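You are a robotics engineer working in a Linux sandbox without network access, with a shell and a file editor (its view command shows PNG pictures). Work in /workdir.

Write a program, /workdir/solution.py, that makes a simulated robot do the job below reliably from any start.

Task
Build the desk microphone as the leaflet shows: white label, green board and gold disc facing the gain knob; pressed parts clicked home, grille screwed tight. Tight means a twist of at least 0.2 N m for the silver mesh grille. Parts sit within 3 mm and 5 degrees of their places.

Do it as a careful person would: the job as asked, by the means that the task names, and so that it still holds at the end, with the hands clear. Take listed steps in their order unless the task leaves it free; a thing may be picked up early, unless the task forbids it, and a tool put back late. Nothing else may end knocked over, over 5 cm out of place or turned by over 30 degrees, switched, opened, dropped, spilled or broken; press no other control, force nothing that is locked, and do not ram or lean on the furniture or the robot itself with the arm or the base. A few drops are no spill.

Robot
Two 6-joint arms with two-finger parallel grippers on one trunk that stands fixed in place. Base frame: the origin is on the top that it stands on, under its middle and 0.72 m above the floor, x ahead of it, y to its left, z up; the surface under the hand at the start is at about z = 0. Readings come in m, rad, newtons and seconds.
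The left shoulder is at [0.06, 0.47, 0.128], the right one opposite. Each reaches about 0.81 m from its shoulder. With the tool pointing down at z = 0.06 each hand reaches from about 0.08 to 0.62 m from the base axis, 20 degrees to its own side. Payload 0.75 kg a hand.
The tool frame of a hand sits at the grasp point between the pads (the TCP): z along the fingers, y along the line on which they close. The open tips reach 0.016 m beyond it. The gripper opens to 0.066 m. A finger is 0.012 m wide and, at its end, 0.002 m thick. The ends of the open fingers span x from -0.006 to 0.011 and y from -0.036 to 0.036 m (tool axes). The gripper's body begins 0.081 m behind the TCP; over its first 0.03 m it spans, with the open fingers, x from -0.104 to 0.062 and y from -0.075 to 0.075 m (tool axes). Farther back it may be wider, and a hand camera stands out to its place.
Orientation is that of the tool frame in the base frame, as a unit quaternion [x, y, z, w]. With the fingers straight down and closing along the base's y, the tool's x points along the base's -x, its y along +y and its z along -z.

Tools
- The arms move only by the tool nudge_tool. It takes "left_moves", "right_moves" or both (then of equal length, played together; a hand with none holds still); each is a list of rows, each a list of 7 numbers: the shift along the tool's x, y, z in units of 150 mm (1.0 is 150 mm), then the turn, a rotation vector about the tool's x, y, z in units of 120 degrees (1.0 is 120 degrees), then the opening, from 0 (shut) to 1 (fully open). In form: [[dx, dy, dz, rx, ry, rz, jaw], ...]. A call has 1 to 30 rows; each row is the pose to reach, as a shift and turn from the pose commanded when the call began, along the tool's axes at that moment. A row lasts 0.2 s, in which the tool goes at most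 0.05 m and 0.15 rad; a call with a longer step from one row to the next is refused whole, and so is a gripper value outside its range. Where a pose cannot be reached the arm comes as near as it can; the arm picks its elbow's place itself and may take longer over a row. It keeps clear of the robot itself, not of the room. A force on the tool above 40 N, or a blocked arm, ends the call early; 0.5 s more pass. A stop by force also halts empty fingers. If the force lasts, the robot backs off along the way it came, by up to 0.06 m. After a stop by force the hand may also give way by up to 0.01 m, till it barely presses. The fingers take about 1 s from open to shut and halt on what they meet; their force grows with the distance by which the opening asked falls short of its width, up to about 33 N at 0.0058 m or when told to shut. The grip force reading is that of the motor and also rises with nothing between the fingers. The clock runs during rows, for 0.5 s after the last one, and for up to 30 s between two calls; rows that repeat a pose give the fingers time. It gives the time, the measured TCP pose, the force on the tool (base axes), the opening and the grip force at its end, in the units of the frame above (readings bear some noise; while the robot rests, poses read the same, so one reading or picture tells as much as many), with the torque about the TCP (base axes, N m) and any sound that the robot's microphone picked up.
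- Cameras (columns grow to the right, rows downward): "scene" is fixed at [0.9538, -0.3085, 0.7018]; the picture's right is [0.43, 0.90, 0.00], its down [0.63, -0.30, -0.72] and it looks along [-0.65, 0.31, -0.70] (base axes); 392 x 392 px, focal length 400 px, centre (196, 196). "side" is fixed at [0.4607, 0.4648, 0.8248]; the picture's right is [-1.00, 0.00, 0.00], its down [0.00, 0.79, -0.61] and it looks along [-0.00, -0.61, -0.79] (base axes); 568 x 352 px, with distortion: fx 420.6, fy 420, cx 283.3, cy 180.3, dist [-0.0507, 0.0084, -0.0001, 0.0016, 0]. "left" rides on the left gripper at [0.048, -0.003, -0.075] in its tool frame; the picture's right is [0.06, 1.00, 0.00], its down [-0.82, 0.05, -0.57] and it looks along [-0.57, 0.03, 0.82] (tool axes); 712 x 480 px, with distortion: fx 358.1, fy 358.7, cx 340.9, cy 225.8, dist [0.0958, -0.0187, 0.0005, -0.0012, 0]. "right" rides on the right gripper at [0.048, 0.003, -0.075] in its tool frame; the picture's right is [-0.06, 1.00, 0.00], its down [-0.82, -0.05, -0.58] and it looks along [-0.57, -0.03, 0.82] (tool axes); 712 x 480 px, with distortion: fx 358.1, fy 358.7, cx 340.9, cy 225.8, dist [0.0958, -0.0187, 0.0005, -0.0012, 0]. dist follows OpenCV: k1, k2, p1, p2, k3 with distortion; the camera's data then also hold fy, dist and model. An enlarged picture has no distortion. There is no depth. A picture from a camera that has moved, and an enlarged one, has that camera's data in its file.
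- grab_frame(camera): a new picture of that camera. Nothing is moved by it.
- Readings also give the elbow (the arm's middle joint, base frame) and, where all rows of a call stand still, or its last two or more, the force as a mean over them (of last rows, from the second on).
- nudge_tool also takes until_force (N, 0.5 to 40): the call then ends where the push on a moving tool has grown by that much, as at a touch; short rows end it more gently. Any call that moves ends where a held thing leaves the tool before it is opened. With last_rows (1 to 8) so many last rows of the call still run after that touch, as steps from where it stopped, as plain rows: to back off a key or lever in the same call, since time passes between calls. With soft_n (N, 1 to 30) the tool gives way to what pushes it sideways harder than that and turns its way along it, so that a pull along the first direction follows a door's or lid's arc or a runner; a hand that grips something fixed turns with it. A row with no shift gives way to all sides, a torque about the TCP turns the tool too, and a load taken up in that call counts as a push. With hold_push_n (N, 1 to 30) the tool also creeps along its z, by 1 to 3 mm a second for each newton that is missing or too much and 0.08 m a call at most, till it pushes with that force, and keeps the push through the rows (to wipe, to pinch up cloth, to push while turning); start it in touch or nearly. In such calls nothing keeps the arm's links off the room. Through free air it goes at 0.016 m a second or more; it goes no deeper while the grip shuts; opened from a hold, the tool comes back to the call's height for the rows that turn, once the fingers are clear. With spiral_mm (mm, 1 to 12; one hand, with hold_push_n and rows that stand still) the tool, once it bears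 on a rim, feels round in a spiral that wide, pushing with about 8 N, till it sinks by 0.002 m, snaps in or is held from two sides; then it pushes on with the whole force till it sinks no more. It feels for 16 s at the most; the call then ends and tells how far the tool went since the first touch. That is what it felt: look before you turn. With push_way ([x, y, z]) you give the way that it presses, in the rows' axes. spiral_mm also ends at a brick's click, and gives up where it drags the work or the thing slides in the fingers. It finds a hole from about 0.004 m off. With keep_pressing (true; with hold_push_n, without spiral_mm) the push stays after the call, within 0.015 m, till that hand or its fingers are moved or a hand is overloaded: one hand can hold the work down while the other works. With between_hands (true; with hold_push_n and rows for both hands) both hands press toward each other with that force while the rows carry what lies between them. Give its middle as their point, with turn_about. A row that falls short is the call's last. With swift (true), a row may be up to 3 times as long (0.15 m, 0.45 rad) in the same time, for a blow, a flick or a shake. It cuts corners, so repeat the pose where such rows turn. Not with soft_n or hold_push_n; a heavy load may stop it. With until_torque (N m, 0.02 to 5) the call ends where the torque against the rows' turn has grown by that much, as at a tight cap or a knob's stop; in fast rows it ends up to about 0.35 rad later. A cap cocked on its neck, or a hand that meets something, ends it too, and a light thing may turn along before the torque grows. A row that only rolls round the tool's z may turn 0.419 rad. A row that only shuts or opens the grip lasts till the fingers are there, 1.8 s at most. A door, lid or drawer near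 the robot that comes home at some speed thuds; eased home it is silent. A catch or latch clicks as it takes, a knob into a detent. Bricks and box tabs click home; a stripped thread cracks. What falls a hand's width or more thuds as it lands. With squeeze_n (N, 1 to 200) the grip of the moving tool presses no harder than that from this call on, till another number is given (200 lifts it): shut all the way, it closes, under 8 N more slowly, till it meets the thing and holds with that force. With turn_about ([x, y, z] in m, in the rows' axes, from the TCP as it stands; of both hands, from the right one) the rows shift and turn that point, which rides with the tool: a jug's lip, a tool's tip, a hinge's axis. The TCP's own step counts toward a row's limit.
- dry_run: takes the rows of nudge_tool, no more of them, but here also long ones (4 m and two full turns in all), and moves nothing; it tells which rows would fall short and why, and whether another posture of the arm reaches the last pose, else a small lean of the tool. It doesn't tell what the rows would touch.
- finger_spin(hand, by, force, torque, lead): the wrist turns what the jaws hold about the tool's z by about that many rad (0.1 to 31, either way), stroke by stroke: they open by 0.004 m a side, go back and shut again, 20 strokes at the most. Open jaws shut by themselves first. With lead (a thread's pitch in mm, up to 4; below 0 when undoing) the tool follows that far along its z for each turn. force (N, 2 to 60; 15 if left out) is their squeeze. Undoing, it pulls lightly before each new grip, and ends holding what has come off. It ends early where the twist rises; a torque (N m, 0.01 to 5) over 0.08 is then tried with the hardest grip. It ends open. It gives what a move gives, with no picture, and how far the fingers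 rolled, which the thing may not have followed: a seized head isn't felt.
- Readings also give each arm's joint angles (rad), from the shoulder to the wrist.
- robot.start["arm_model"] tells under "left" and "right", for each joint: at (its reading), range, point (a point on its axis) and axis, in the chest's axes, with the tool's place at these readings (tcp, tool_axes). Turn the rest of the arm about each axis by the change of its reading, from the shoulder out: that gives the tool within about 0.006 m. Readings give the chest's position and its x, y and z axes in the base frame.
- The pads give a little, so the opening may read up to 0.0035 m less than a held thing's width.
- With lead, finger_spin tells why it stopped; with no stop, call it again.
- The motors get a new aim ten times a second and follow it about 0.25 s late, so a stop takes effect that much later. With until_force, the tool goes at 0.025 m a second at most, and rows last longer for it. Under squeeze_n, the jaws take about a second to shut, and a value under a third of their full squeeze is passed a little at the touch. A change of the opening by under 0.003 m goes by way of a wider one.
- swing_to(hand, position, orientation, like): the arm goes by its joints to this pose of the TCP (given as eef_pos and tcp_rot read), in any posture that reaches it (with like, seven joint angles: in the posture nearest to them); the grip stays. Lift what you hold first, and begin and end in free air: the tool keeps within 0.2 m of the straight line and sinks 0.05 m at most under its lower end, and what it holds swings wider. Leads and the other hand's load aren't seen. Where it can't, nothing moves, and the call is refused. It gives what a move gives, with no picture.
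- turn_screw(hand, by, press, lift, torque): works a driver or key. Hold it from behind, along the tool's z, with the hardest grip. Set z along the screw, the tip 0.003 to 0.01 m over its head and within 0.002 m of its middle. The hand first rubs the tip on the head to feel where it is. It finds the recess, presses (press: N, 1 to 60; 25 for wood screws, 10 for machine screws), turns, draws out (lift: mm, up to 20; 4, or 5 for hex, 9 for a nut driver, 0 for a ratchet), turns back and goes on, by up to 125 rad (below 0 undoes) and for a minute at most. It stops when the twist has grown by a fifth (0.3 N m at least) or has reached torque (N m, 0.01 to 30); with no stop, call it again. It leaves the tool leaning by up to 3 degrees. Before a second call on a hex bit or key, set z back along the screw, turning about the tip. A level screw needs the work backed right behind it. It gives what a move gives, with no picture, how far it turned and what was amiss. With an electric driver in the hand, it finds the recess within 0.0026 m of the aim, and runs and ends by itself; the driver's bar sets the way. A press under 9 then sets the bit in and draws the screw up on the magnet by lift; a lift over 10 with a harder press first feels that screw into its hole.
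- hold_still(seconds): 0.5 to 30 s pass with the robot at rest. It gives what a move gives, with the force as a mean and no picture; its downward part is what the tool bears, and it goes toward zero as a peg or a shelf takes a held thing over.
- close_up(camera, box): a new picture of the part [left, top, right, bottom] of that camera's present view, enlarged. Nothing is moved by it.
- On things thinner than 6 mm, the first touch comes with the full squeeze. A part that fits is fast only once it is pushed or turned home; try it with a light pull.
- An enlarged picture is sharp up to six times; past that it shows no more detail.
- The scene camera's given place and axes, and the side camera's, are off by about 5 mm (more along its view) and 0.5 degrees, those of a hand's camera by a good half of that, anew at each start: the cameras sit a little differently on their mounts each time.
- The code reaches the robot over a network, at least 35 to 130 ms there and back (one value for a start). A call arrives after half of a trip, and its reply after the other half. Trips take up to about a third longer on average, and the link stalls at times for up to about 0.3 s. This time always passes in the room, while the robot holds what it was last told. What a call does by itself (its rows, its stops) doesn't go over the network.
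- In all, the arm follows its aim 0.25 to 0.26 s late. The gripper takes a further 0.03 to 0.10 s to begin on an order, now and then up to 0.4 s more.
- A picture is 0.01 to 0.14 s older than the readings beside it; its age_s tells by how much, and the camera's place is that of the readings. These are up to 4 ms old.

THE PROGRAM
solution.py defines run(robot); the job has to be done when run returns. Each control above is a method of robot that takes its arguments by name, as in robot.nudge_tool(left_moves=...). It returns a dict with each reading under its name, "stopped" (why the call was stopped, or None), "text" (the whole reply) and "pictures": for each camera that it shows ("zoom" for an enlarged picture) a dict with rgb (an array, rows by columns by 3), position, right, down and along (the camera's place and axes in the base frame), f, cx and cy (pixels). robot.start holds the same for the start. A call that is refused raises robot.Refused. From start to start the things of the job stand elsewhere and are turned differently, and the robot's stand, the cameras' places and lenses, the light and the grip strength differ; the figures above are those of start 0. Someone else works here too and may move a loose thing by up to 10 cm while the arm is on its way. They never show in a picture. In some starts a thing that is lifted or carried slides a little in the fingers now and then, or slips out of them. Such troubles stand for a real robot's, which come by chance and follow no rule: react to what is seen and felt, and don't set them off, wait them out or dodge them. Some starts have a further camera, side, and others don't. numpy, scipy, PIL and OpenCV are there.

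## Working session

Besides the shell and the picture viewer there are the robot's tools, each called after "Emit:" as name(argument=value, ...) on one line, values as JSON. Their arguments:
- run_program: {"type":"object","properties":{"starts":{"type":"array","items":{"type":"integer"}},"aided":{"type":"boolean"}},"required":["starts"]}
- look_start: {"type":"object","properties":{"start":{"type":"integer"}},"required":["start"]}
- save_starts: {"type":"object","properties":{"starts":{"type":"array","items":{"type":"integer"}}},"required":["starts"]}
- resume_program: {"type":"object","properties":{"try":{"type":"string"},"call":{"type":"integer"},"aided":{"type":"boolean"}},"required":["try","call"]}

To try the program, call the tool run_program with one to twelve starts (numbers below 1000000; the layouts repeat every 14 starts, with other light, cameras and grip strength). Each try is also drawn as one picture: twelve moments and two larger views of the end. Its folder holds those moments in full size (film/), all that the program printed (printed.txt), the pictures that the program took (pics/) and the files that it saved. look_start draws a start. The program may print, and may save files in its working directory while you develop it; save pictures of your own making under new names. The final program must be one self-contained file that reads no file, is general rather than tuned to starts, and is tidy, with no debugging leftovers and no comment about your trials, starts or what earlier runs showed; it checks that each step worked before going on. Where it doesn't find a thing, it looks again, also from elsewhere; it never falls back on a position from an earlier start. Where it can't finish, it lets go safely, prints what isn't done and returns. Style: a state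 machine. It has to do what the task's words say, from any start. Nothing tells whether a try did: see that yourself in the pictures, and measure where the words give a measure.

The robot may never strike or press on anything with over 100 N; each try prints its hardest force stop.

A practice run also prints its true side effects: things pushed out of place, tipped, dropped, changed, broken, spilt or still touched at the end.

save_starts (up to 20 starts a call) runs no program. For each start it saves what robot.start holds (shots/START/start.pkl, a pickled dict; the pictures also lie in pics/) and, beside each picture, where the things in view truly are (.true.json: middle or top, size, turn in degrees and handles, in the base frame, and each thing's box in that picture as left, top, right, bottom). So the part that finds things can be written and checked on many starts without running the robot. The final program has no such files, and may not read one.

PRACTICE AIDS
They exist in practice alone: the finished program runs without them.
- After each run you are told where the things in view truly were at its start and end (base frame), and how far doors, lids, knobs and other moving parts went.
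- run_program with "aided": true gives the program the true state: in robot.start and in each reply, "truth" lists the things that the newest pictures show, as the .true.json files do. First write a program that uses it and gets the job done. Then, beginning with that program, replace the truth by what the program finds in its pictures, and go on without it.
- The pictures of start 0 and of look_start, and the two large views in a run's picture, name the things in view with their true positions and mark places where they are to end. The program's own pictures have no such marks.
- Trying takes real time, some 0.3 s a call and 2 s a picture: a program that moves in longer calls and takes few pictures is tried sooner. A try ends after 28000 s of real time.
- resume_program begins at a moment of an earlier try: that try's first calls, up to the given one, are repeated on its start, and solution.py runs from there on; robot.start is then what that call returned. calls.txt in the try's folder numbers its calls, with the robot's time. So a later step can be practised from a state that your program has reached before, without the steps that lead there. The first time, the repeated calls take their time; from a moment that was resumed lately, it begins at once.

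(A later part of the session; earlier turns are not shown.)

```bash
cd /workdir && ls && cat vision.py
```

```text
__pycache__
arm.py
data.py
dev.py
dimfit.py
fits1.pkl
mont.py
parts.py
pics
runs
shapes_dev.py
shots
solution.py
start0
t1.py
t2.py
t3.py
t4.py
t5.py
t6.py
vision.py
xp.py
import cv2
import numpy as np
from scipy.ndimage import maximum_filter, uniform_filter1d
from scipy.spatial import ConvexHull
from scipy.spatial.transform import Rotation

MM = 0.001
DEG = np.pi / 180
UP = np.array([0.0, 0.0, 1.0])


# ---------------------------------------------------------------- rigid poses

def pose(position=(0, 0, 0), rotation=None):
    T = np.eye(4)
    T[:3, 3] = position
    if rotation is not None:
        T[:3, :3] = rotation
    return T


def turn(vector):
    return Rotation.from_rotvec(vector).as_matrix()


def turn_vector(R):
    return Rotation.from_matrix(R).as_rotvec()


def upright(position, yaw=0.0):
    return pose(position, turn(UP * yaw))


def inverse(T):
    return pose(-T[:3, :3].T @ T[:3, 3], T[:3, :3].T)


def carry(T, points):
    return np.asarray(points) @ T[:3, :3].T + T[:3, 3]


def nudged(T, step):
    """T shifted by step[:3] and turned about its own origin by step[3:], both in base axes."""
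    return pose(T[:3, 3] + step[:3], turn(step[3:]) @ T[:3, :3])


def step_between(A, B):
    """The step for which nudged(A, step) is B."""
    return np.r_[B[:3, 3] - A[:3, 3], turn_vector(B[:3, :3] @ A[:3, :3].T)]


def unit(v):
    return v / np.maximum(np.linalg.norm(v, axis=-1, keepdims=True), 1e-12)


def wrap(angle):
    return (angle + np.pi) % (2 * np.pi) - np.pi


def yaw_of(T):
    return np.arctan2(T[1, 0] - T[0, 1], T[0, 0] + T[1, 1])


def lean_of(T):
    return np.arccos(np.clip(T[2, 2], -1, 1))


def doubt(shift, tilt, lever=(0, 0, 0)):
    """Covariance of a step: standard shifts, and standard turns about a pivot `lever` behind the origin."""
    A = np.eye(6)
    A[:3, 3:] = np.cross(np.eye(3), lever).T
    return A @ np.diag(np.r_[np.ones(3) * shift, np.ones(3) * tilt] ** 2) @ A.T


# ---------------------------------------------------------------- solids

class Lathe:
    """A surface of revolution. The (radius, height) profile, in mm, has the material on its left."""

    def __init__(self, colour, profile, place=None, smooth=False, arc=np.pi):
        self.colour, self.smooth, self.arc = colour, smooth, arc
        self.place = np.eye(4) if place is None else place
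        self.profile = np.array(profile, float) * MM
        run = unit(np.diff(self.profile, axis=0))
        self.normals = np.c_[run[:, 1], -run[:, 0]]

    def cast(self, eye, rays):
        """How far along each ray the surface is first met."""
        o, d = carry(inverse(self.place), eye), rays @ self.place[:3, :3]
        first = np.full(len(d), np.inf)
        with np.errstate(all="ignore"):
            for (r0, z0), (r1, z1) in zip(self.profile[:-1], self.profile[1:]):
                if abs(z1 - z0) < 1e-7:
                    t = (z0 - o[2]) / d[:, 2]
                    r = np.hypot(o[0] + t * d[:, 0], o[1] + t * d[:, 1])
                    first = np.where((t > 0) & (t < first) & ((r - r0) * (r - r1) <= 0), t, first)
                    continue
                slope = (r1 - r0) / (z1 - z0)
                r, dr = r0 + slope * (o[2] - z0), slope * d[:, 2]
                a = d[:, 0] ** 2 + d[:, 1] ** 2 - dr ** 2
                b = o[0] * d[:, 0] + o[1] * d[:, 1] - r * dr
                root = np.sqrt(b * b - a * (o[0] ** 2 + o[1] ** 2 - r * r))
                for t in ((-b - root) / a, (-b + root) / a):
                    z = o[2] + t * d[:, 2]
                    met = (t > 0) & (t < first) & ((z - z0) * (z - z1) <= 0)
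                    if self.arc < np.pi:
                        met &= abs(np.arctan2(o[0] + t * d[:, 0], -o[1] - t * d[:, 1])) < self.arc
                    first = np.where(met, t, first)
        return first

    def edges(self, eye, spacing):
        """Rows of point, tangent, outward direction and weight along the rims and outlines."""
        o, rows = carry(inverse(self.place), eye), []
        closed = np.allclose(self.profile[0], self.profile[-1])
        last = len(self.normals) - 1

        def add(angle, r, z, tangent, normal, weight):
            out = np.c_[np.sin(angle), -np.cos(angle), 0 * angle]
            if tangent is None:
                along = np.cross(UP, out)
            else:
                along = out * tangent[0] + UP * tangent[1]
            rows.append(np.c_[out * np.c_[r] + UP * np.c_[z], along, out * normal[0] + UP * normal[1], weight + 0 * angle])

        for i, (r, z) in enumerate(self.profile[:-1] if closed else self.profile):
            if r < 1e-6:
                continue
            sides = self.normals[[i - 1 if i or closed else 0, min(i, last)]]
            count = int(2 * self.arc * r / spacing) + 6
            angle = ((np.arange(count) + 0.5) / count * 2 - 1) * self.arc
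            reach = o[0] * np.sin(angle) - o[1] * np.cos(angle) - r
            faces = sum((n[0] * reach + n[1] * (o[2] - z) > 0).astype(int) for n in sides)
            add(angle, r, z, None, unit(sides.sum(0)), np.array([0, 1, 0 if self.smooth else 0.6])[faces])
        for p, q, n in zip(self.profile[:-1], self.profile[1:], self.normals):
            if n[0] < 1e-3:
                continue
            count = int(np.linalg.norm(q - p) / spacing + 0.5)
            r, z = (p + np.c_[(np.arange(count) + 0.5) / max(count, 1)] * (q - p)).T
            cosine = (n[0] * p[0] + n[1] * (p[1] - o[2])) / (n[0] * max(np.hypot(o[0], o[1]), 1e-9))
            for side in (-1, 1):
                if self.arc < np.pi:
                    add(np.full(count, side * self.arc), r, z, unit(q - p), n, 1.0)
                else:
                    angle = np.arctan2(o[0], -o[1]) + side * np.arccos(np.clip(cosine, -1, 1))
                    add(np.full(count, angle), r, z, unit(q - p), n, float(abs(cosine) < 1))
        return moved_edges(self.place, np.concatenate(rows))

    def corners(self):
        angle = np.arange(12) * np.pi / 6
        return carry(self.place, [(r * np.sin(a), r * np.cos(a), z) for r, z in self.profile for a in angle])


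class Block:
    """A convex solid with flat faces, given by its corners in mm."""

    def __init__(self, colour, corners):
        self.colour = colour
        self.points = np.array(corners, float) * MM
        hull = ConvexHull(self.points)
        self.planes = np.unique(hull.equations.round(7), axis=0)
        self.creases = []
        for i, (face, beside) in enumerate(zip(hull.simplices, hull.neighbors)):
            for k, j in enumerate(beside):
                if i < j and hull.equations[i, :3] @ hull.equations[j, :3] < 0.995:
                    self.creases.append((*sorted(np.delete(face, k)), hull.equations[i], hull.equations[j]))
        self.creases.sort(key=lambda crease: crease[:2])

    def cast(self, eye, rays):
        gap, rate = self.planes @ np.r_[eye, 1], rays @ self.planes[:, :3].T
        t = -gap / np.where(abs(rate) < 1e-12, 1e-12, rate)
        enter = np.where(rate <= -1e-12, t, 0).max(1)
        leave = np.where(rate > -1e-12, t, np.inf).min(1)
        return np.where(enter < leave, enter, np.inf)

    def edges(self, eye, spacing):
        rows = []
        for i, j, a, b in self.creases:
            p, q = self.points[i], self.points[j]
            count = int(np.linalg.norm(q - p) / spacing + 0.5)
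            faces = int(a @ np.r_[eye, 1] > 0) + int(b @ np.r_[eye, 1] > 0)
            rest = np.r_[unit(q - p), unit(a[:3] + b[:3]), (0, 1, 0.6)[faces]]
            rows.append(np.c_[p + np.c_[(np.arange(count) + 0.5) / max(count, 1)] * (q - p), np.tile(rest, (count, 1))])
        return np.concatenate(rows)

    def corners(self):
        return self.points


def moved_edges(T, rows):
    R = T[:3, :3]
    return np.c_[carry(T, rows[:, :3]), rows[:, 3:6] @ R.T, rows[:, 6:9] @ R.T, rows[:, 9]]


def box(colour, xs, ys, zs):
    return Block(colour, [(x, y, z) for x in xs for y in ys for z in zs])


def peg(colour, half, foot, top, chamfer):
    levels = ((half, foot), (half, top - chamfer), (half - chamfer, top))
    return Block(colour, [(x * h, y * h, z) for h, z in levels for x in (-1, 1) for y in (-1, 1)])


def rod(colour, radius, foot, top, place=None):
    return Lathe(colour, [(0, foot), (radius, foot), (radius, top), (0, top)], place)


def sleeve(colour, inner, outer, foot, top):
    return Lathe(colour, [(inner, foot), (outer, foot), (outer, top), (inner, top), (inner, foot)])


def placed(solids, T):
    """A body: a list of (solid, pose) pairs."""
    return [(solid, T) for solid in solids]


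def shifted(body, T):
    return [(solid, T @ at) for solid, at in body]


def cast(body, eye, rays):
    """For each ray, how far it goes before it meets the body, and the number of the solid that it meets."""
    if not body:
        return np.full(len(rays), np.inf), np.zeros(len(rays), int)
    each = np.array([solid.cast(carry(inverse(at), eye), rays @ at[:3, :3]) for solid, at in body])
    return each.min(0), each.argmin(0)


def corners(body):
    return np.concatenate([carry(at, solid.corners()) for solid, at in body])


# ---------------------------------------------------------------- pictures

class Picture:
    """An undistorted picture with its camera; `screen` is whatever may hide things in it."""

    def __init__(self, rgb, camera, f, centre, screen=()):
        self.rgb, self.camera, self.f, self.centre = rgb, camera, f, np.array(centre, float)
        self.eye, self.screen = camera[:3, 3], list(screen)
        self.size = np.array(rgb.shape[1::-1])
        self.smooth = cv2.GaussianBlur(rgb.astype(np.float32), (0, 0), 0.8)
        self.slopes = [cv2.Sobel(self.smooth, cv2.CV_32F, *order, scale=1 / 8) for order in ((1, 0), (0, 1))]

    def reduced(self, factor):
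        size = np.maximum((self.size / factor).round().astype(int), 8)
        scale = size[0] / self.size[0]
        rgb = cv2.warpAffine(cv2.GaussianBlur(self.rgb, (0, 0), 0.4 * factor),
                             np.array([[scale, 0, 0], [0, scale, 0]]), tuple(int(v) for v in size))
        return Picture(rgb, self.camera, self.f * scale, self.centre * scale, self.screen)

    def project(self, points):
        local = carry(inverse(self.camera), points)
        return self.centre + self.f * local[..., :2] / np.maximum(local[..., 2:], 1e-3)

    def rays(self, pixels):
        return np.c_[(pixels - self.centre) / self.f, np.ones(len(pixels))] @ self.camera[:3, :3].T

    def holds(self, pixels, border=3):
        return ((pixels > border) & (pixels < self.size - 1 - border)).all(-1)

    def pixel_rates(self, points, origin):
        """How the pixels of points change with a step of their body about its origin."""
        local = carry(inverse(self.camera), points)
        axes = self.camera[:3, :3].T
        rate = self.f / local[:, 2, None, None] * (axes[:2] - local[:, :2, None] / local[:, 2, None, None] * axes[2])
        return np.concatenate([rate, np.cross((points - origin)[:, None], rate)], 2)


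def sample(image, pixels):
    return cv2.remap(image, pixels.astype(np.float32), None, cv2.INTER_LINEAR, borderMode=cv2.BORDER_CONSTANT)


class Outline:
    """The edges that a body at pose T shows in a picture, as points with normals."""

    def __init__(self, picture, body, T, spacing=5.0, border=3):
        self.picture = picture
        body = shifted(body, T)
        distance = np.linalg.norm(corners(body) - picture.eye, axis=1).mean()
        rows = np.concatenate([moved_edges(at, solid.edges(carry(inverse(at), picture.eye), spacing * distance / picture.f))
                               for solid, at in body])
        shown = (rows[:, 9] > 0) & picture.holds(picture.project(rows[:, :3]), border)
        probe = rows[shown, :3] + 0.2 * MM * rows[shown, 6:9]
        shown[shown] = cast(body + picture.screen, picture.eye, probe - picture.eye)[0] > 1
        self.shown, rows = shown, rows[shown]
        self.points, self.pixels = rows[:, :3], picture.project(rows[:, :3])
        self.rates = picture.pixel_rates(self.points, T[:3, 3])
        along = np.einsum("nij,nj->ni", self.rates[:, :, :3], rows[:, 3:6])
        self.weights = rows[:, 9] * np.minimum(np.linalg.norm(along, axis=1) * distance / picture.f + 0.2, 1)
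        self.tangents = unit(along)
        self.normals = self.tangents[:, ::-1] * (-1, 1)
        self.jacobian = np.einsum("ni,nij->nj", self.normals, self.rates)

    def candidates(self, reach, keep=6):
        """Offsets and strengths (0 to 1) of the picture's edges along each normal."""
        offsets = np.arange(-reach - 1, reach + 1.1, 0.5)
        line = self.pixels[:, None] + offsets[:, None] * self.normals[:, None]
        gx, gy = (sum(sample(slope, line + k * self.tangents[:, None]) for k in (-1.5, 0, 1.5)) / 3
                  for slope in self.picture.slopes)
        across, along = (np.sqrt(((gx * v[:, 0, None, None] + gy * v[:, 1, None, None]) ** 2).mean(2))
                         for v in (self.normals, self.tangents))
        contrast = np.maximum(across - 1.5 * along - 0.4 * uniform_filter1d(across, 21, axis=1) - 0.3, 0)
        before, here, after = across[:, :-2], across[:, 1:-1], across[:, 2:]
        strength = np.where((here > before) & (here >= after), (contrast / (contrast + 3.0))[:, 1:-1], 0)
        places = offsets[1:-1] + 0.25 * (before - after) / np.minimum(before - 2 * here + after, -1e-6)
        best = np.argsort(-strength, axis=1)[:, :keep]
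        strength = np.take_along_axis(strength, best, 1)
        return np.where(strength > 0, np.take_along_axis(places, best, 1), 1e3), strength


class Fit:
    """A fitted pose with its covariance, the share of the model's edges that were found, and their number."""

    def __init__(self, T, cov, support=0.0, count=0):
        self.T, self.cov, self.support, self.count = T, cov, support, count


def refine(pictures, body, T, prior, cov, scatter=None, rounds=3):
    """Pulls the body's edges onto the pictures' edges, from T and from starts scattered about it."""
    stiffness, rng = np.linalg.inv(cov), np.random.default_rng(0)
    fit = Fit(T, cov)
    for _ in range(rounds):
        outlines = [o for o in (Outline(p, body, fit.T) for p in pictures) if len(o.points)]
        if sum(len(o.points) for o in outlines) < 12:
            return Fit(T, cov)
        J = np.concatenate([o.jacobian for o in outlines])
        weights = np.concatenate([o.weights for o in outlines])
        spread = 0.5 if scatter is None else np.percentile(np.sqrt(np.einsum("ni,ij,nj->n", J, scatter, J)), 80)
        places, strengths = map(np.concatenate, zip(*(o.candidates(int(min(3 * spread + 3, 30))) for o in outlines)))
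        off, trust = step_between(prior, fit.T), min(1.0, 120 / weights.sum())

        def match(steps, width):
            miss = places - (steps @ J.T)[:, :, None]
            pull = strengths * np.exp(-0.5 * (miss / width) ** 2)
            best = pull.argmax(2)[:, :, None]
            return np.take_along_axis(pull, best, 2)[:, :, 0] * weights, np.take_along_axis(miss, best, 2)[:, :, 0]

        def merit(steps, width):
            return match(steps, width)[0].sum(1) * trust - 0.5 * np.einsum("ki,ij,kj->k", steps + off, stiffness, steps + off)

        steps = np.zeros((1, 6))
        widths = [1.5, 1.0, 0.8]
        if scatter is not None:
            width = max(1.5, spread / 2)
            steps = np.r_[steps, rng.multivariate_normal(np.zeros(6), scatter, 400, method="eigh")]
            steps = steps[np.argsort(-merit(steps, width))[:16]]
            widths = list(np.geomspace(width, 0.8, 8))
        for width in widths:
            pull, miss = match(steps, width)
            pull *= trust / width ** 2
            H = np.einsum("kn,ni,nj->kij", pull, J, J, optimize=True) + stiffness
            steps = steps + np.linalg.solve(H, ((pull * miss) @ J - (steps + off) @ stiffness)[:, :, None])[:, :, 0]
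        best = merit(steps, 1.0).argmax()
        support = match(steps[best:best + 1], 1.0)[0].sum() / weights.sum()
        fit = Fit(nudged(fit.T, steps[best]), np.linalg.inv(H[best]), support, len(J))
        scatter = None
    return fit


def best_shifts(picture, outline, reach, count):
    """The shifts in the picture at which the outline finds most edges of its own direction."""
    gx, gy = picture.slopes
    maps, pad = [], reach + 40
    for angle in np.arange(8) * np.pi / 8:
        c, s = np.float32(np.cos(angle)), np.float32(np.sin(angle))
        contrast = np.maximum(np.sqrt(((c * gx + s * gy) ** 2).mean(2)) - np.sqrt(((c * gy - s * gx) ** 2).mean(2)), 0)
        strength = cv2.GaussianBlur(cv2.dilate(contrast / (contrast + 5), np.ones((3, 3))), (0, 0), 0.8)
        maps.append(np.pad(strength - 0.5 * cv2.blur(strength, (15, 15)), pad, constant_values=0.05))
    bins = np.round(np.arctan2(outline.normals[:, 1], outline.normals[:, 0]) * 8 / np.pi).astype(int) % 8
    score = np.zeros((2 * reach + 1, 2 * reach + 1))
    for (u, v), k, weight in zip(outline.pixels.round().astype(int) + pad, bins, outline.weights):
        score += weight * maps[k][v - reach:v + reach + 1, u - reach:u + reach + 1]
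    rows, columns = np.nonzero(score == maximum_filter(score, 7))
    order = np.argsort(-score[rows, columns])[:count]
    return np.c_[columns[order], rows[order]] - reach


def locate(picture, body, T, cov, tries=4):
    """Finds the body in the picture, given a guess T of covariance cov."""
    outline = Outline(picture, body, T)
    if len(outline.points) < 12:
        return Fit(T, cov)
    rate = outline.rates.mean(0)
    common = rate @ cov @ rate.T
    spread = np.sqrt(np.linalg.eigvalsh(common)[-1])
    if spread < 3:
        return refine([picture], body, T, T, cov, cov)
    extent = np.ptp(outline.pixels, axis=0).max()
    factor = np.clip(min(spread / 5, extent / 70), 1, 4)
    small = picture.reduced(factor) if factor > 1.2 else picture
    factor = picture.f / small.f
    gain = cov @ rate.T @ np.linalg.inv(common + np.eye(2) * (1.5 * factor) ** 2)
    rest = cov - gain @ rate @ cov
    shifts = best_shifts(small, Outline(small, body, T, 3.0, -10), int(min(3.5 * spread / factor + 2, 150)), tries)
    fits = [refine([small], body, nudged(T, gain @ shift * factor), T, cov, rest, 2) for shift in shifts]
    stiffness = np.linalg.inv(cov)

    def worth(fit):
        off = step_between(T, fit.T)
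        return fit.support * min(1.0, 0.5 + fit.count / max(f.count + 1 for f in fits)) - 0.002 * off @ stiffness @ off

    best = max(fits, key=worth)
    return refine([picture], body, best.T, T, cov, 4 * best.cov)
```

```bash
cd /workdir && cat parts.py arm.py
```

```text
from vision import *


# ---------------------------------------------------------------- the kit

BOARD_TOP = 7 * MM
FACING_FRONT = turn((np.pi / 2, 0, 0))
SHAFT = np.array([0, -40 * MM, 0])


class Part:
    """A part of the kit. Its own frame lies at the middle of its foot, with -y toward its front."""

    def __init__(self, title, solids, seat, keyed=False):
        self.title, self.keyed = title, keyed
        self.body = placed(solids, np.eye(4))
        self.seat = pose(np.array(seat) * MM)
        points = corners(self.body)
        self.radius, self.height = np.hypot(points[:, 0], points[:, 1]).max(), points[:, 2].max()


DISC = pose((0, 0, 25 * MM), FACING_FRONT)
KIT = {
    "stand": Part("desk stand", [
        Lathe("black", [(0, 0), (64.6, 0), (66, 1.4), (66, 11.0), (65.2, 11.8), (0, 12)], smooth=True),
        rod("black", 9, 12, 50.1), peg("silver", 4.95, 50.1, 60, 1.1), rod("silver", 2.9, 12, 24.6, pose(SHAFT))],
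        (0, 0, 0), keyed=True),
    "knob": Part("gain knob", [
        Lathe("orange", [(0, 0), (8.8, 0), (8.8, 12.8), (8, 13.7), (0, 13.7)], smooth=True),
        Lathe("silver", [(6.8, 14), (0, 14)])], (0, -40, 14)),
    "mount": Part("shock mount", [
        sleeve("black", 25.42, 29, 11.9, 31.8), rod("black", 15.6, 0, 19.6), peg("silver", 4.95, 19.6, 29.4, 1.1),
        Lathe("white", [(29.1, 15.5), (29.1, 27.6)], arc=30.5 * DEG)], (0, 0, 50), keyed=True),
    "chassis": Part("chassis", [
        Lathe("black", [(0, 0), (22, 0), (23, 2), (23, 25.2), (0, 25.2)]), rod("silver", 20.3, 25.2, 29.2),
        box("silver", (-17.4, 17.4), (-4, 4), (29.2, 78.3)), box("green", (-14, 14), (-4.6, -4), (30, 77.5)),
        Lathe("silver", [(0, 78.3), (20.35, 78.3), (20.35, 90.6), (19.4, 91.5), (0, 91.5)]),
        peg("silver", 5.1, 91.5, 98.5, 1.1)], (0, 0, 70), keyed=True),
    "tube": Part("body tube", [sleeve("blue", 21, 23.5, 0, 50)], (0, 0, 95)),
    "ring": Part("trim ring", [sleeve("gold", 21.5, 24.5, 0, 10)], (0, 0, 145)),
    "capsule": Part("capsule", [
        box("white", (-9, 9), (-9, 9), (0, 10)), rod("black", 15, -4.9, 4.9, DISC),
        Lathe("gold", [(13.8, 5.5), (0, 5.5)], DISC)], (0, 0, 161.5), keyed=True),
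    "grille": Part("mesh grille", [Lathe("silver", [(0, 0), (23.5, 0), (23.5, 51), (21.15, 57), (0, 57)])], (0, 0, 155)),
    "foam": Part("foam windscreen", [
        Lathe("red", [(0, 0), (29, 0), (29, 44.3), (27.07, 51.3), (21.57, 57), (0, 57)], smooth=True)], (0, 0, 165)),
}
from parts import *


# ---------------------------------------------------------------- the arms

OPEN_WIDTH = 0.066
ROW_SHIFT, ROW_TURN = 0.15, 120 * DEG
JOINT_PLAY = np.array([0.19, 0.64, 0.46, 0.12, 0.21, 0.16]) * DEG


def finger(side, grow):
    tip = [(x, y, 16 + grow) for x in (0.3 - grow, 10.3 + grow) for y in (-0.2 - grow, 1.5 + grow)]
    root = [(-26.5 - grow, 7.3 - grow, -58), (24.7 + grow, 7.3 - grow, -58), (-26.5, 20, -58), (24.7 + grow, 35 + 4 * grow, -58)]
    return Block("black", [(x, side * y, z) for x, y, z in tip + root])


FINGERS = {grow: [finger(side, grow) for side in (-1, 1)] for grow in (0, 0.6)}


def fingers(width, grow=0.6):
    """The two fingers in the tool's frame, a little enlarged unless told otherwise."""
    return [(solid, pose((0, side * width / 2, 0))) for side, solid in zip((-1, 1), FINGERS[grow])]


def hand_frame(heading, tilt):
    """Fingers that lean from straight down by `tilt` toward `heading`, with the camera on the low side."""
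    ahead = np.array([np.cos(heading), np.sin(heading), 0])
    z, x = ahead * np.sin(tilt) - UP * np.cos(tilt), -ahead * np.cos(tilt) - UP * np.sin(tilt)
    return np.c_[x, np.cross(z, x), z]


def camera_pose(data):
    u, _, v = np.linalg.svd(np.c_[data["right"], data["down"], data["along"]])
    return pose(data["position"], u @ v)


def raised(T, height):
    return pose(T[:3, 3] + UP * height, T[:3, :3])


def line(A, B, shift=0.03, angle=0.1):
    """Evenly spaced poses from A (left out) to B."""
    step = step_between(A, B)
    count = int(max(np.linalg.norm(step[:3]) / shift, np.linalg.norm(step[3:]) / angle)) + 1
    return [nudged(A, step * (i + 1) / count) for i in range(count)]


class Arm:
    """One arm. Its poses are true ones: the readings, corrected by the joint offsets that its camera reveals."""

    def __init__(self, rig, side):
        self.rig, self.side = rig, side
        start = rig.robot.start
        model, chest = start["arm_model"][side], np.array(start["chest position"])
        self.used = [i for i, (low, high) in enumerate(model["range"]) if high > low]
        self.home, self.limits, axes, points = (np.array(model[key])[self.used] for key in ("at", "range", "axis", "point"))
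        self.axes, self.points = unit(axes), points + chest
        self.crosses = np.array([np.cross(np.eye(3), axis) for axis in self.axes])
        u, _, v = np.linalg.svd(np.array(model["tool_axes"]).T)
        self.home_tool = pose(model["tcp"] + chest, u @ v)
        self.shoulder = self.points[1]
        self.error = np.zeros(9)
        self.error_cov = np.diag(np.r_[np.array([1, 1, 1, 2.5, 2.5, 2.5]) * DEG, np.array([7, 7, 1]) * MM] ** 2)
        self.slack, self.jaw = np.zeros(6), 1.0
        self.q = self.joints_of(start)
        self.read(start)
        self.read_mount = inverse(self.forward(self.q)[0]) @ camera_pose(start["pictures"][side])
        self.mount = self.read_mount

    def forward(self, q):
        """The tool's pose, its rates of change with the joints, and the joints' places."""
        R, p, axes, points = np.eye(3), np.zeros(3), np.empty((6, 3)), np.empty((6, 3))
        for j, (angle, K) in enumerate(zip(q - self.home, self.crosses)):
            axes[j], points[j] = R @ self.axes[j], R @ self.points[j] + p
            R = R @ (np.eye(3) + np.sin(angle) * K + (1 - np.cos(angle)) * K @ K)
            p = points[j] - R @ self.points[j]
        T = pose(p, R) @ self.home_tool
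        return T, np.r_[np.cross(axes, T[:3, 3] - points).T, axes.T], points

    def inverse(self, T, q):
        for _ in range(30):
            now, J, _ = self.forward(q)
            miss = step_between(now, T)
            if abs(miss).max() < 1e-6:
                break
            step = np.linalg.solve(J.T @ J + 1e-6 * np.eye(6), J.T @ miss)
            q = q + step * min(1, 0.4 / abs(step).max())
        return q

    def joints_of(self, reply):
        T = pose(reply[self.side + "_eef_pos"], Rotation.from_quat(reply[self.side + "_tcp_rot"]).as_matrix())
        return self.inverse(T, np.array(reply[self.side + "_joint angles"])[self.used])

    def read(self, reply):
        self.note_joints(self.joints_of(reply))
        self.width, self.force = reply[self.side + "_grip_width"], np.array(reply[self.side + "_ft_force"])

    def note_joints(self, q):
        self.slack, self.q = self.slack - (q - self.q), q

    @property
    def tool(self):
        return pose(self.error[6:]) @ self.forward(self.q + self.error[:6])[0]

    @property
    def camera(self):
        return self.tool @ self.mount

    def joints_for(self, T, near):
        return self.inverse(pose(-self.error[6:]) @ T, near + self.error[:6]) - self.error[:6]

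    def error_rates(self, point):
        """How a thing seen at this point seems to move with the arm's error."""
        T, J, _ = self.forward(self.q + self.error[:6])
        J[:3] += np.cross(J[3:].T, point - T[:3, 3]).T
        return np.c_[J, np.eye(6, 3)]

    def sight_doubt(self, point):
        """How far a thing at this point may seem off in this arm's camera."""
        H = self.error_rates(point)
        return H @ self.error_cov @ H.T + doubt(1.5 * MM, 0.7 * DEG, point - self.tool[:3, 3])

    def learn(self, seen, known, sigmas):
        """Corrects the arm's error from a thing's seen pose and its known one; returns the seen pose, corrected."""
        in_hand = inverse(self.tool) @ seen
        H, miss = self.error_rates(seen[:3, 3]), step_between(seen, known)
        noise = doubt(1.2 * MM, 0.6 * DEG) + np.diag(np.square(sigmas))
        gain = self.error_cov @ H.T @ np.linalg.inv(H @ self.error_cov @ H.T + noise)
        self.error = self.error + gain @ miss
        self.error_cov = self.error_cov - gain @ H @ self.error_cov + np.diag(np.r_[np.full(6, 0.1 * DEG), np.full(3, 0.2 * MM)] ** 2)
        return self.tool @ in_hand

    def send(self, aims, **options):
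        """Plays joint aims as rows, which count from the present aim."""
        origin = inverse(self.forward(self.q + self.slack)[0])
        rows = [origin @ self.forward(q)[0] for q in aims]
        rows = [np.r_[T[:3, 3] / ROW_SHIFT, turn_vector(T[:3, :3]) / ROW_TURN, self.jaw].tolist() for T in rows]
        self.slack = aims[-1] - self.q
        reply = self.rig.call("nudge_tool", **{self.side + "_moves": rows}, **options)
        if reply["stopped"]:
            self.slack = np.zeros(6)
        return reply

    def follow(self, poses, **options):
        """Moves through the poses. Each joint's aim leads by its friction's play, and is centred at the end."""
        while poses:
            part, poses = poses[:26], poses[26:]
            self.slack = np.clip(self.slack, -JOINT_PLAY, JOINT_PLAY)
            q, rest, lead, aims = self.q, self.q, np.zeros(6), []
            for T in part:
                q = self.joints_for(T, q)
                due = abs(q - rest) > 0.025 * DEG
                lead, rest = np.where(due, np.sign(q - rest) * JOINT_PLAY, lead), np.where(due, q, rest)
                aims.append(q + lead)
            reply = self.send(aims + [aims[-1]] * 2 + [q], **options)
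            if reply["stopped"]:
                break
        return reply

    def move(self, T, within=None, shift=0.03, **options):
        """Moves straight to T, and corrects until the tool is within the given distance of it."""
        reply = self.follow(line(self.tool, T, shift), **options)
        for _ in range(4 if within else 0):
            miss = step_between(self.tool, T)
            if reply["stopped"] or np.linalg.norm(miss[:3]) + 0.05 * np.linalg.norm(miss[3:]) < within:
                break
            reply = self.follow([T], **options)
        return reply

    def stay(self, rows, **options):
        return self.send([self.q + self.slack] * rows, **options)

    def set_jaw(self, jaw, **options):
        self.jaw = jaw
        return self.stay(3, **options)


class Rig:
    """The robot: its two arms and its cameras."""

    def __init__(self, robot):
        self.robot = robot
        self.lenses = robot.start["pictures"]
        self.arms = {side: Arm(self, side) for side in ("left", "right")}

    def call(self, name, **arguments):
        reply = getattr(self.robot, name)(**arguments)
        if "left_eef_pos" in reply:
            for arm in self.arms.values():
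                arm.read(reply)
        return reply

    def box_around(self, camera, points, margin):
        """The part of the camera's view that shows the points, in its own pixels."""
        lens, arm = self.lenses[camera], self.arms.get(camera)
        size = np.array(lens["rgb"].shape[1::-1])
        if points is None:
            return [0, 0, *size.tolist()]
        local = carry(inverse(arm.camera if arm else camera_pose(lens)), points)
        flat = np.clip(local[:, :2] / np.maximum(local[:, 2:], 0.01), -1.2, 1.2)
        k1, k2 = lens.get("dist", (0, 0))[:2]
        r2 = (flat ** 2).sum(1, keepdims=True)
        pixels = flat * (1 + k1 * r2 + k2 * r2 ** 2) * lens["f"] + (lens["cx"], lens["cy"])
        pad = margin * lens["f"] / max(np.median(local[:, 2]), 0.03)
        low, high = np.clip(pixels.min(0) - pad, 0, size), np.clip(pixels.max(0) + pad, 0, size)
        half = np.clip(((high - low) / size).max(), 1 / 6, 1) * size / 2
        middle = np.clip((low + high) / 2, half, size - half)
        return np.r_[middle - half, middle + half].round().astype(int).tolist()

    def look(self, camera, points=None, margin=0.01):
        """A new picture of that camera, enlarged on the points."""
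        data = self.call("close_up", camera=camera, box=self.box_around(camera, points, margin))["pictures"]["zoom"]
        T, screen, arm = camera_pose(data), [], self.arms.get(camera)
        if arm:
            arm.note_joints(arm.inverse(T @ inverse(arm.read_mount), arm.q))
            T, screen = arm.camera, shifted(fingers(arm.width), arm.tool)
        return Picture(np.ascontiguousarray(data["rgb"]), T, data["f"], (data["cx"] - 0.5, data["cy"] - 0.5), screen)
```

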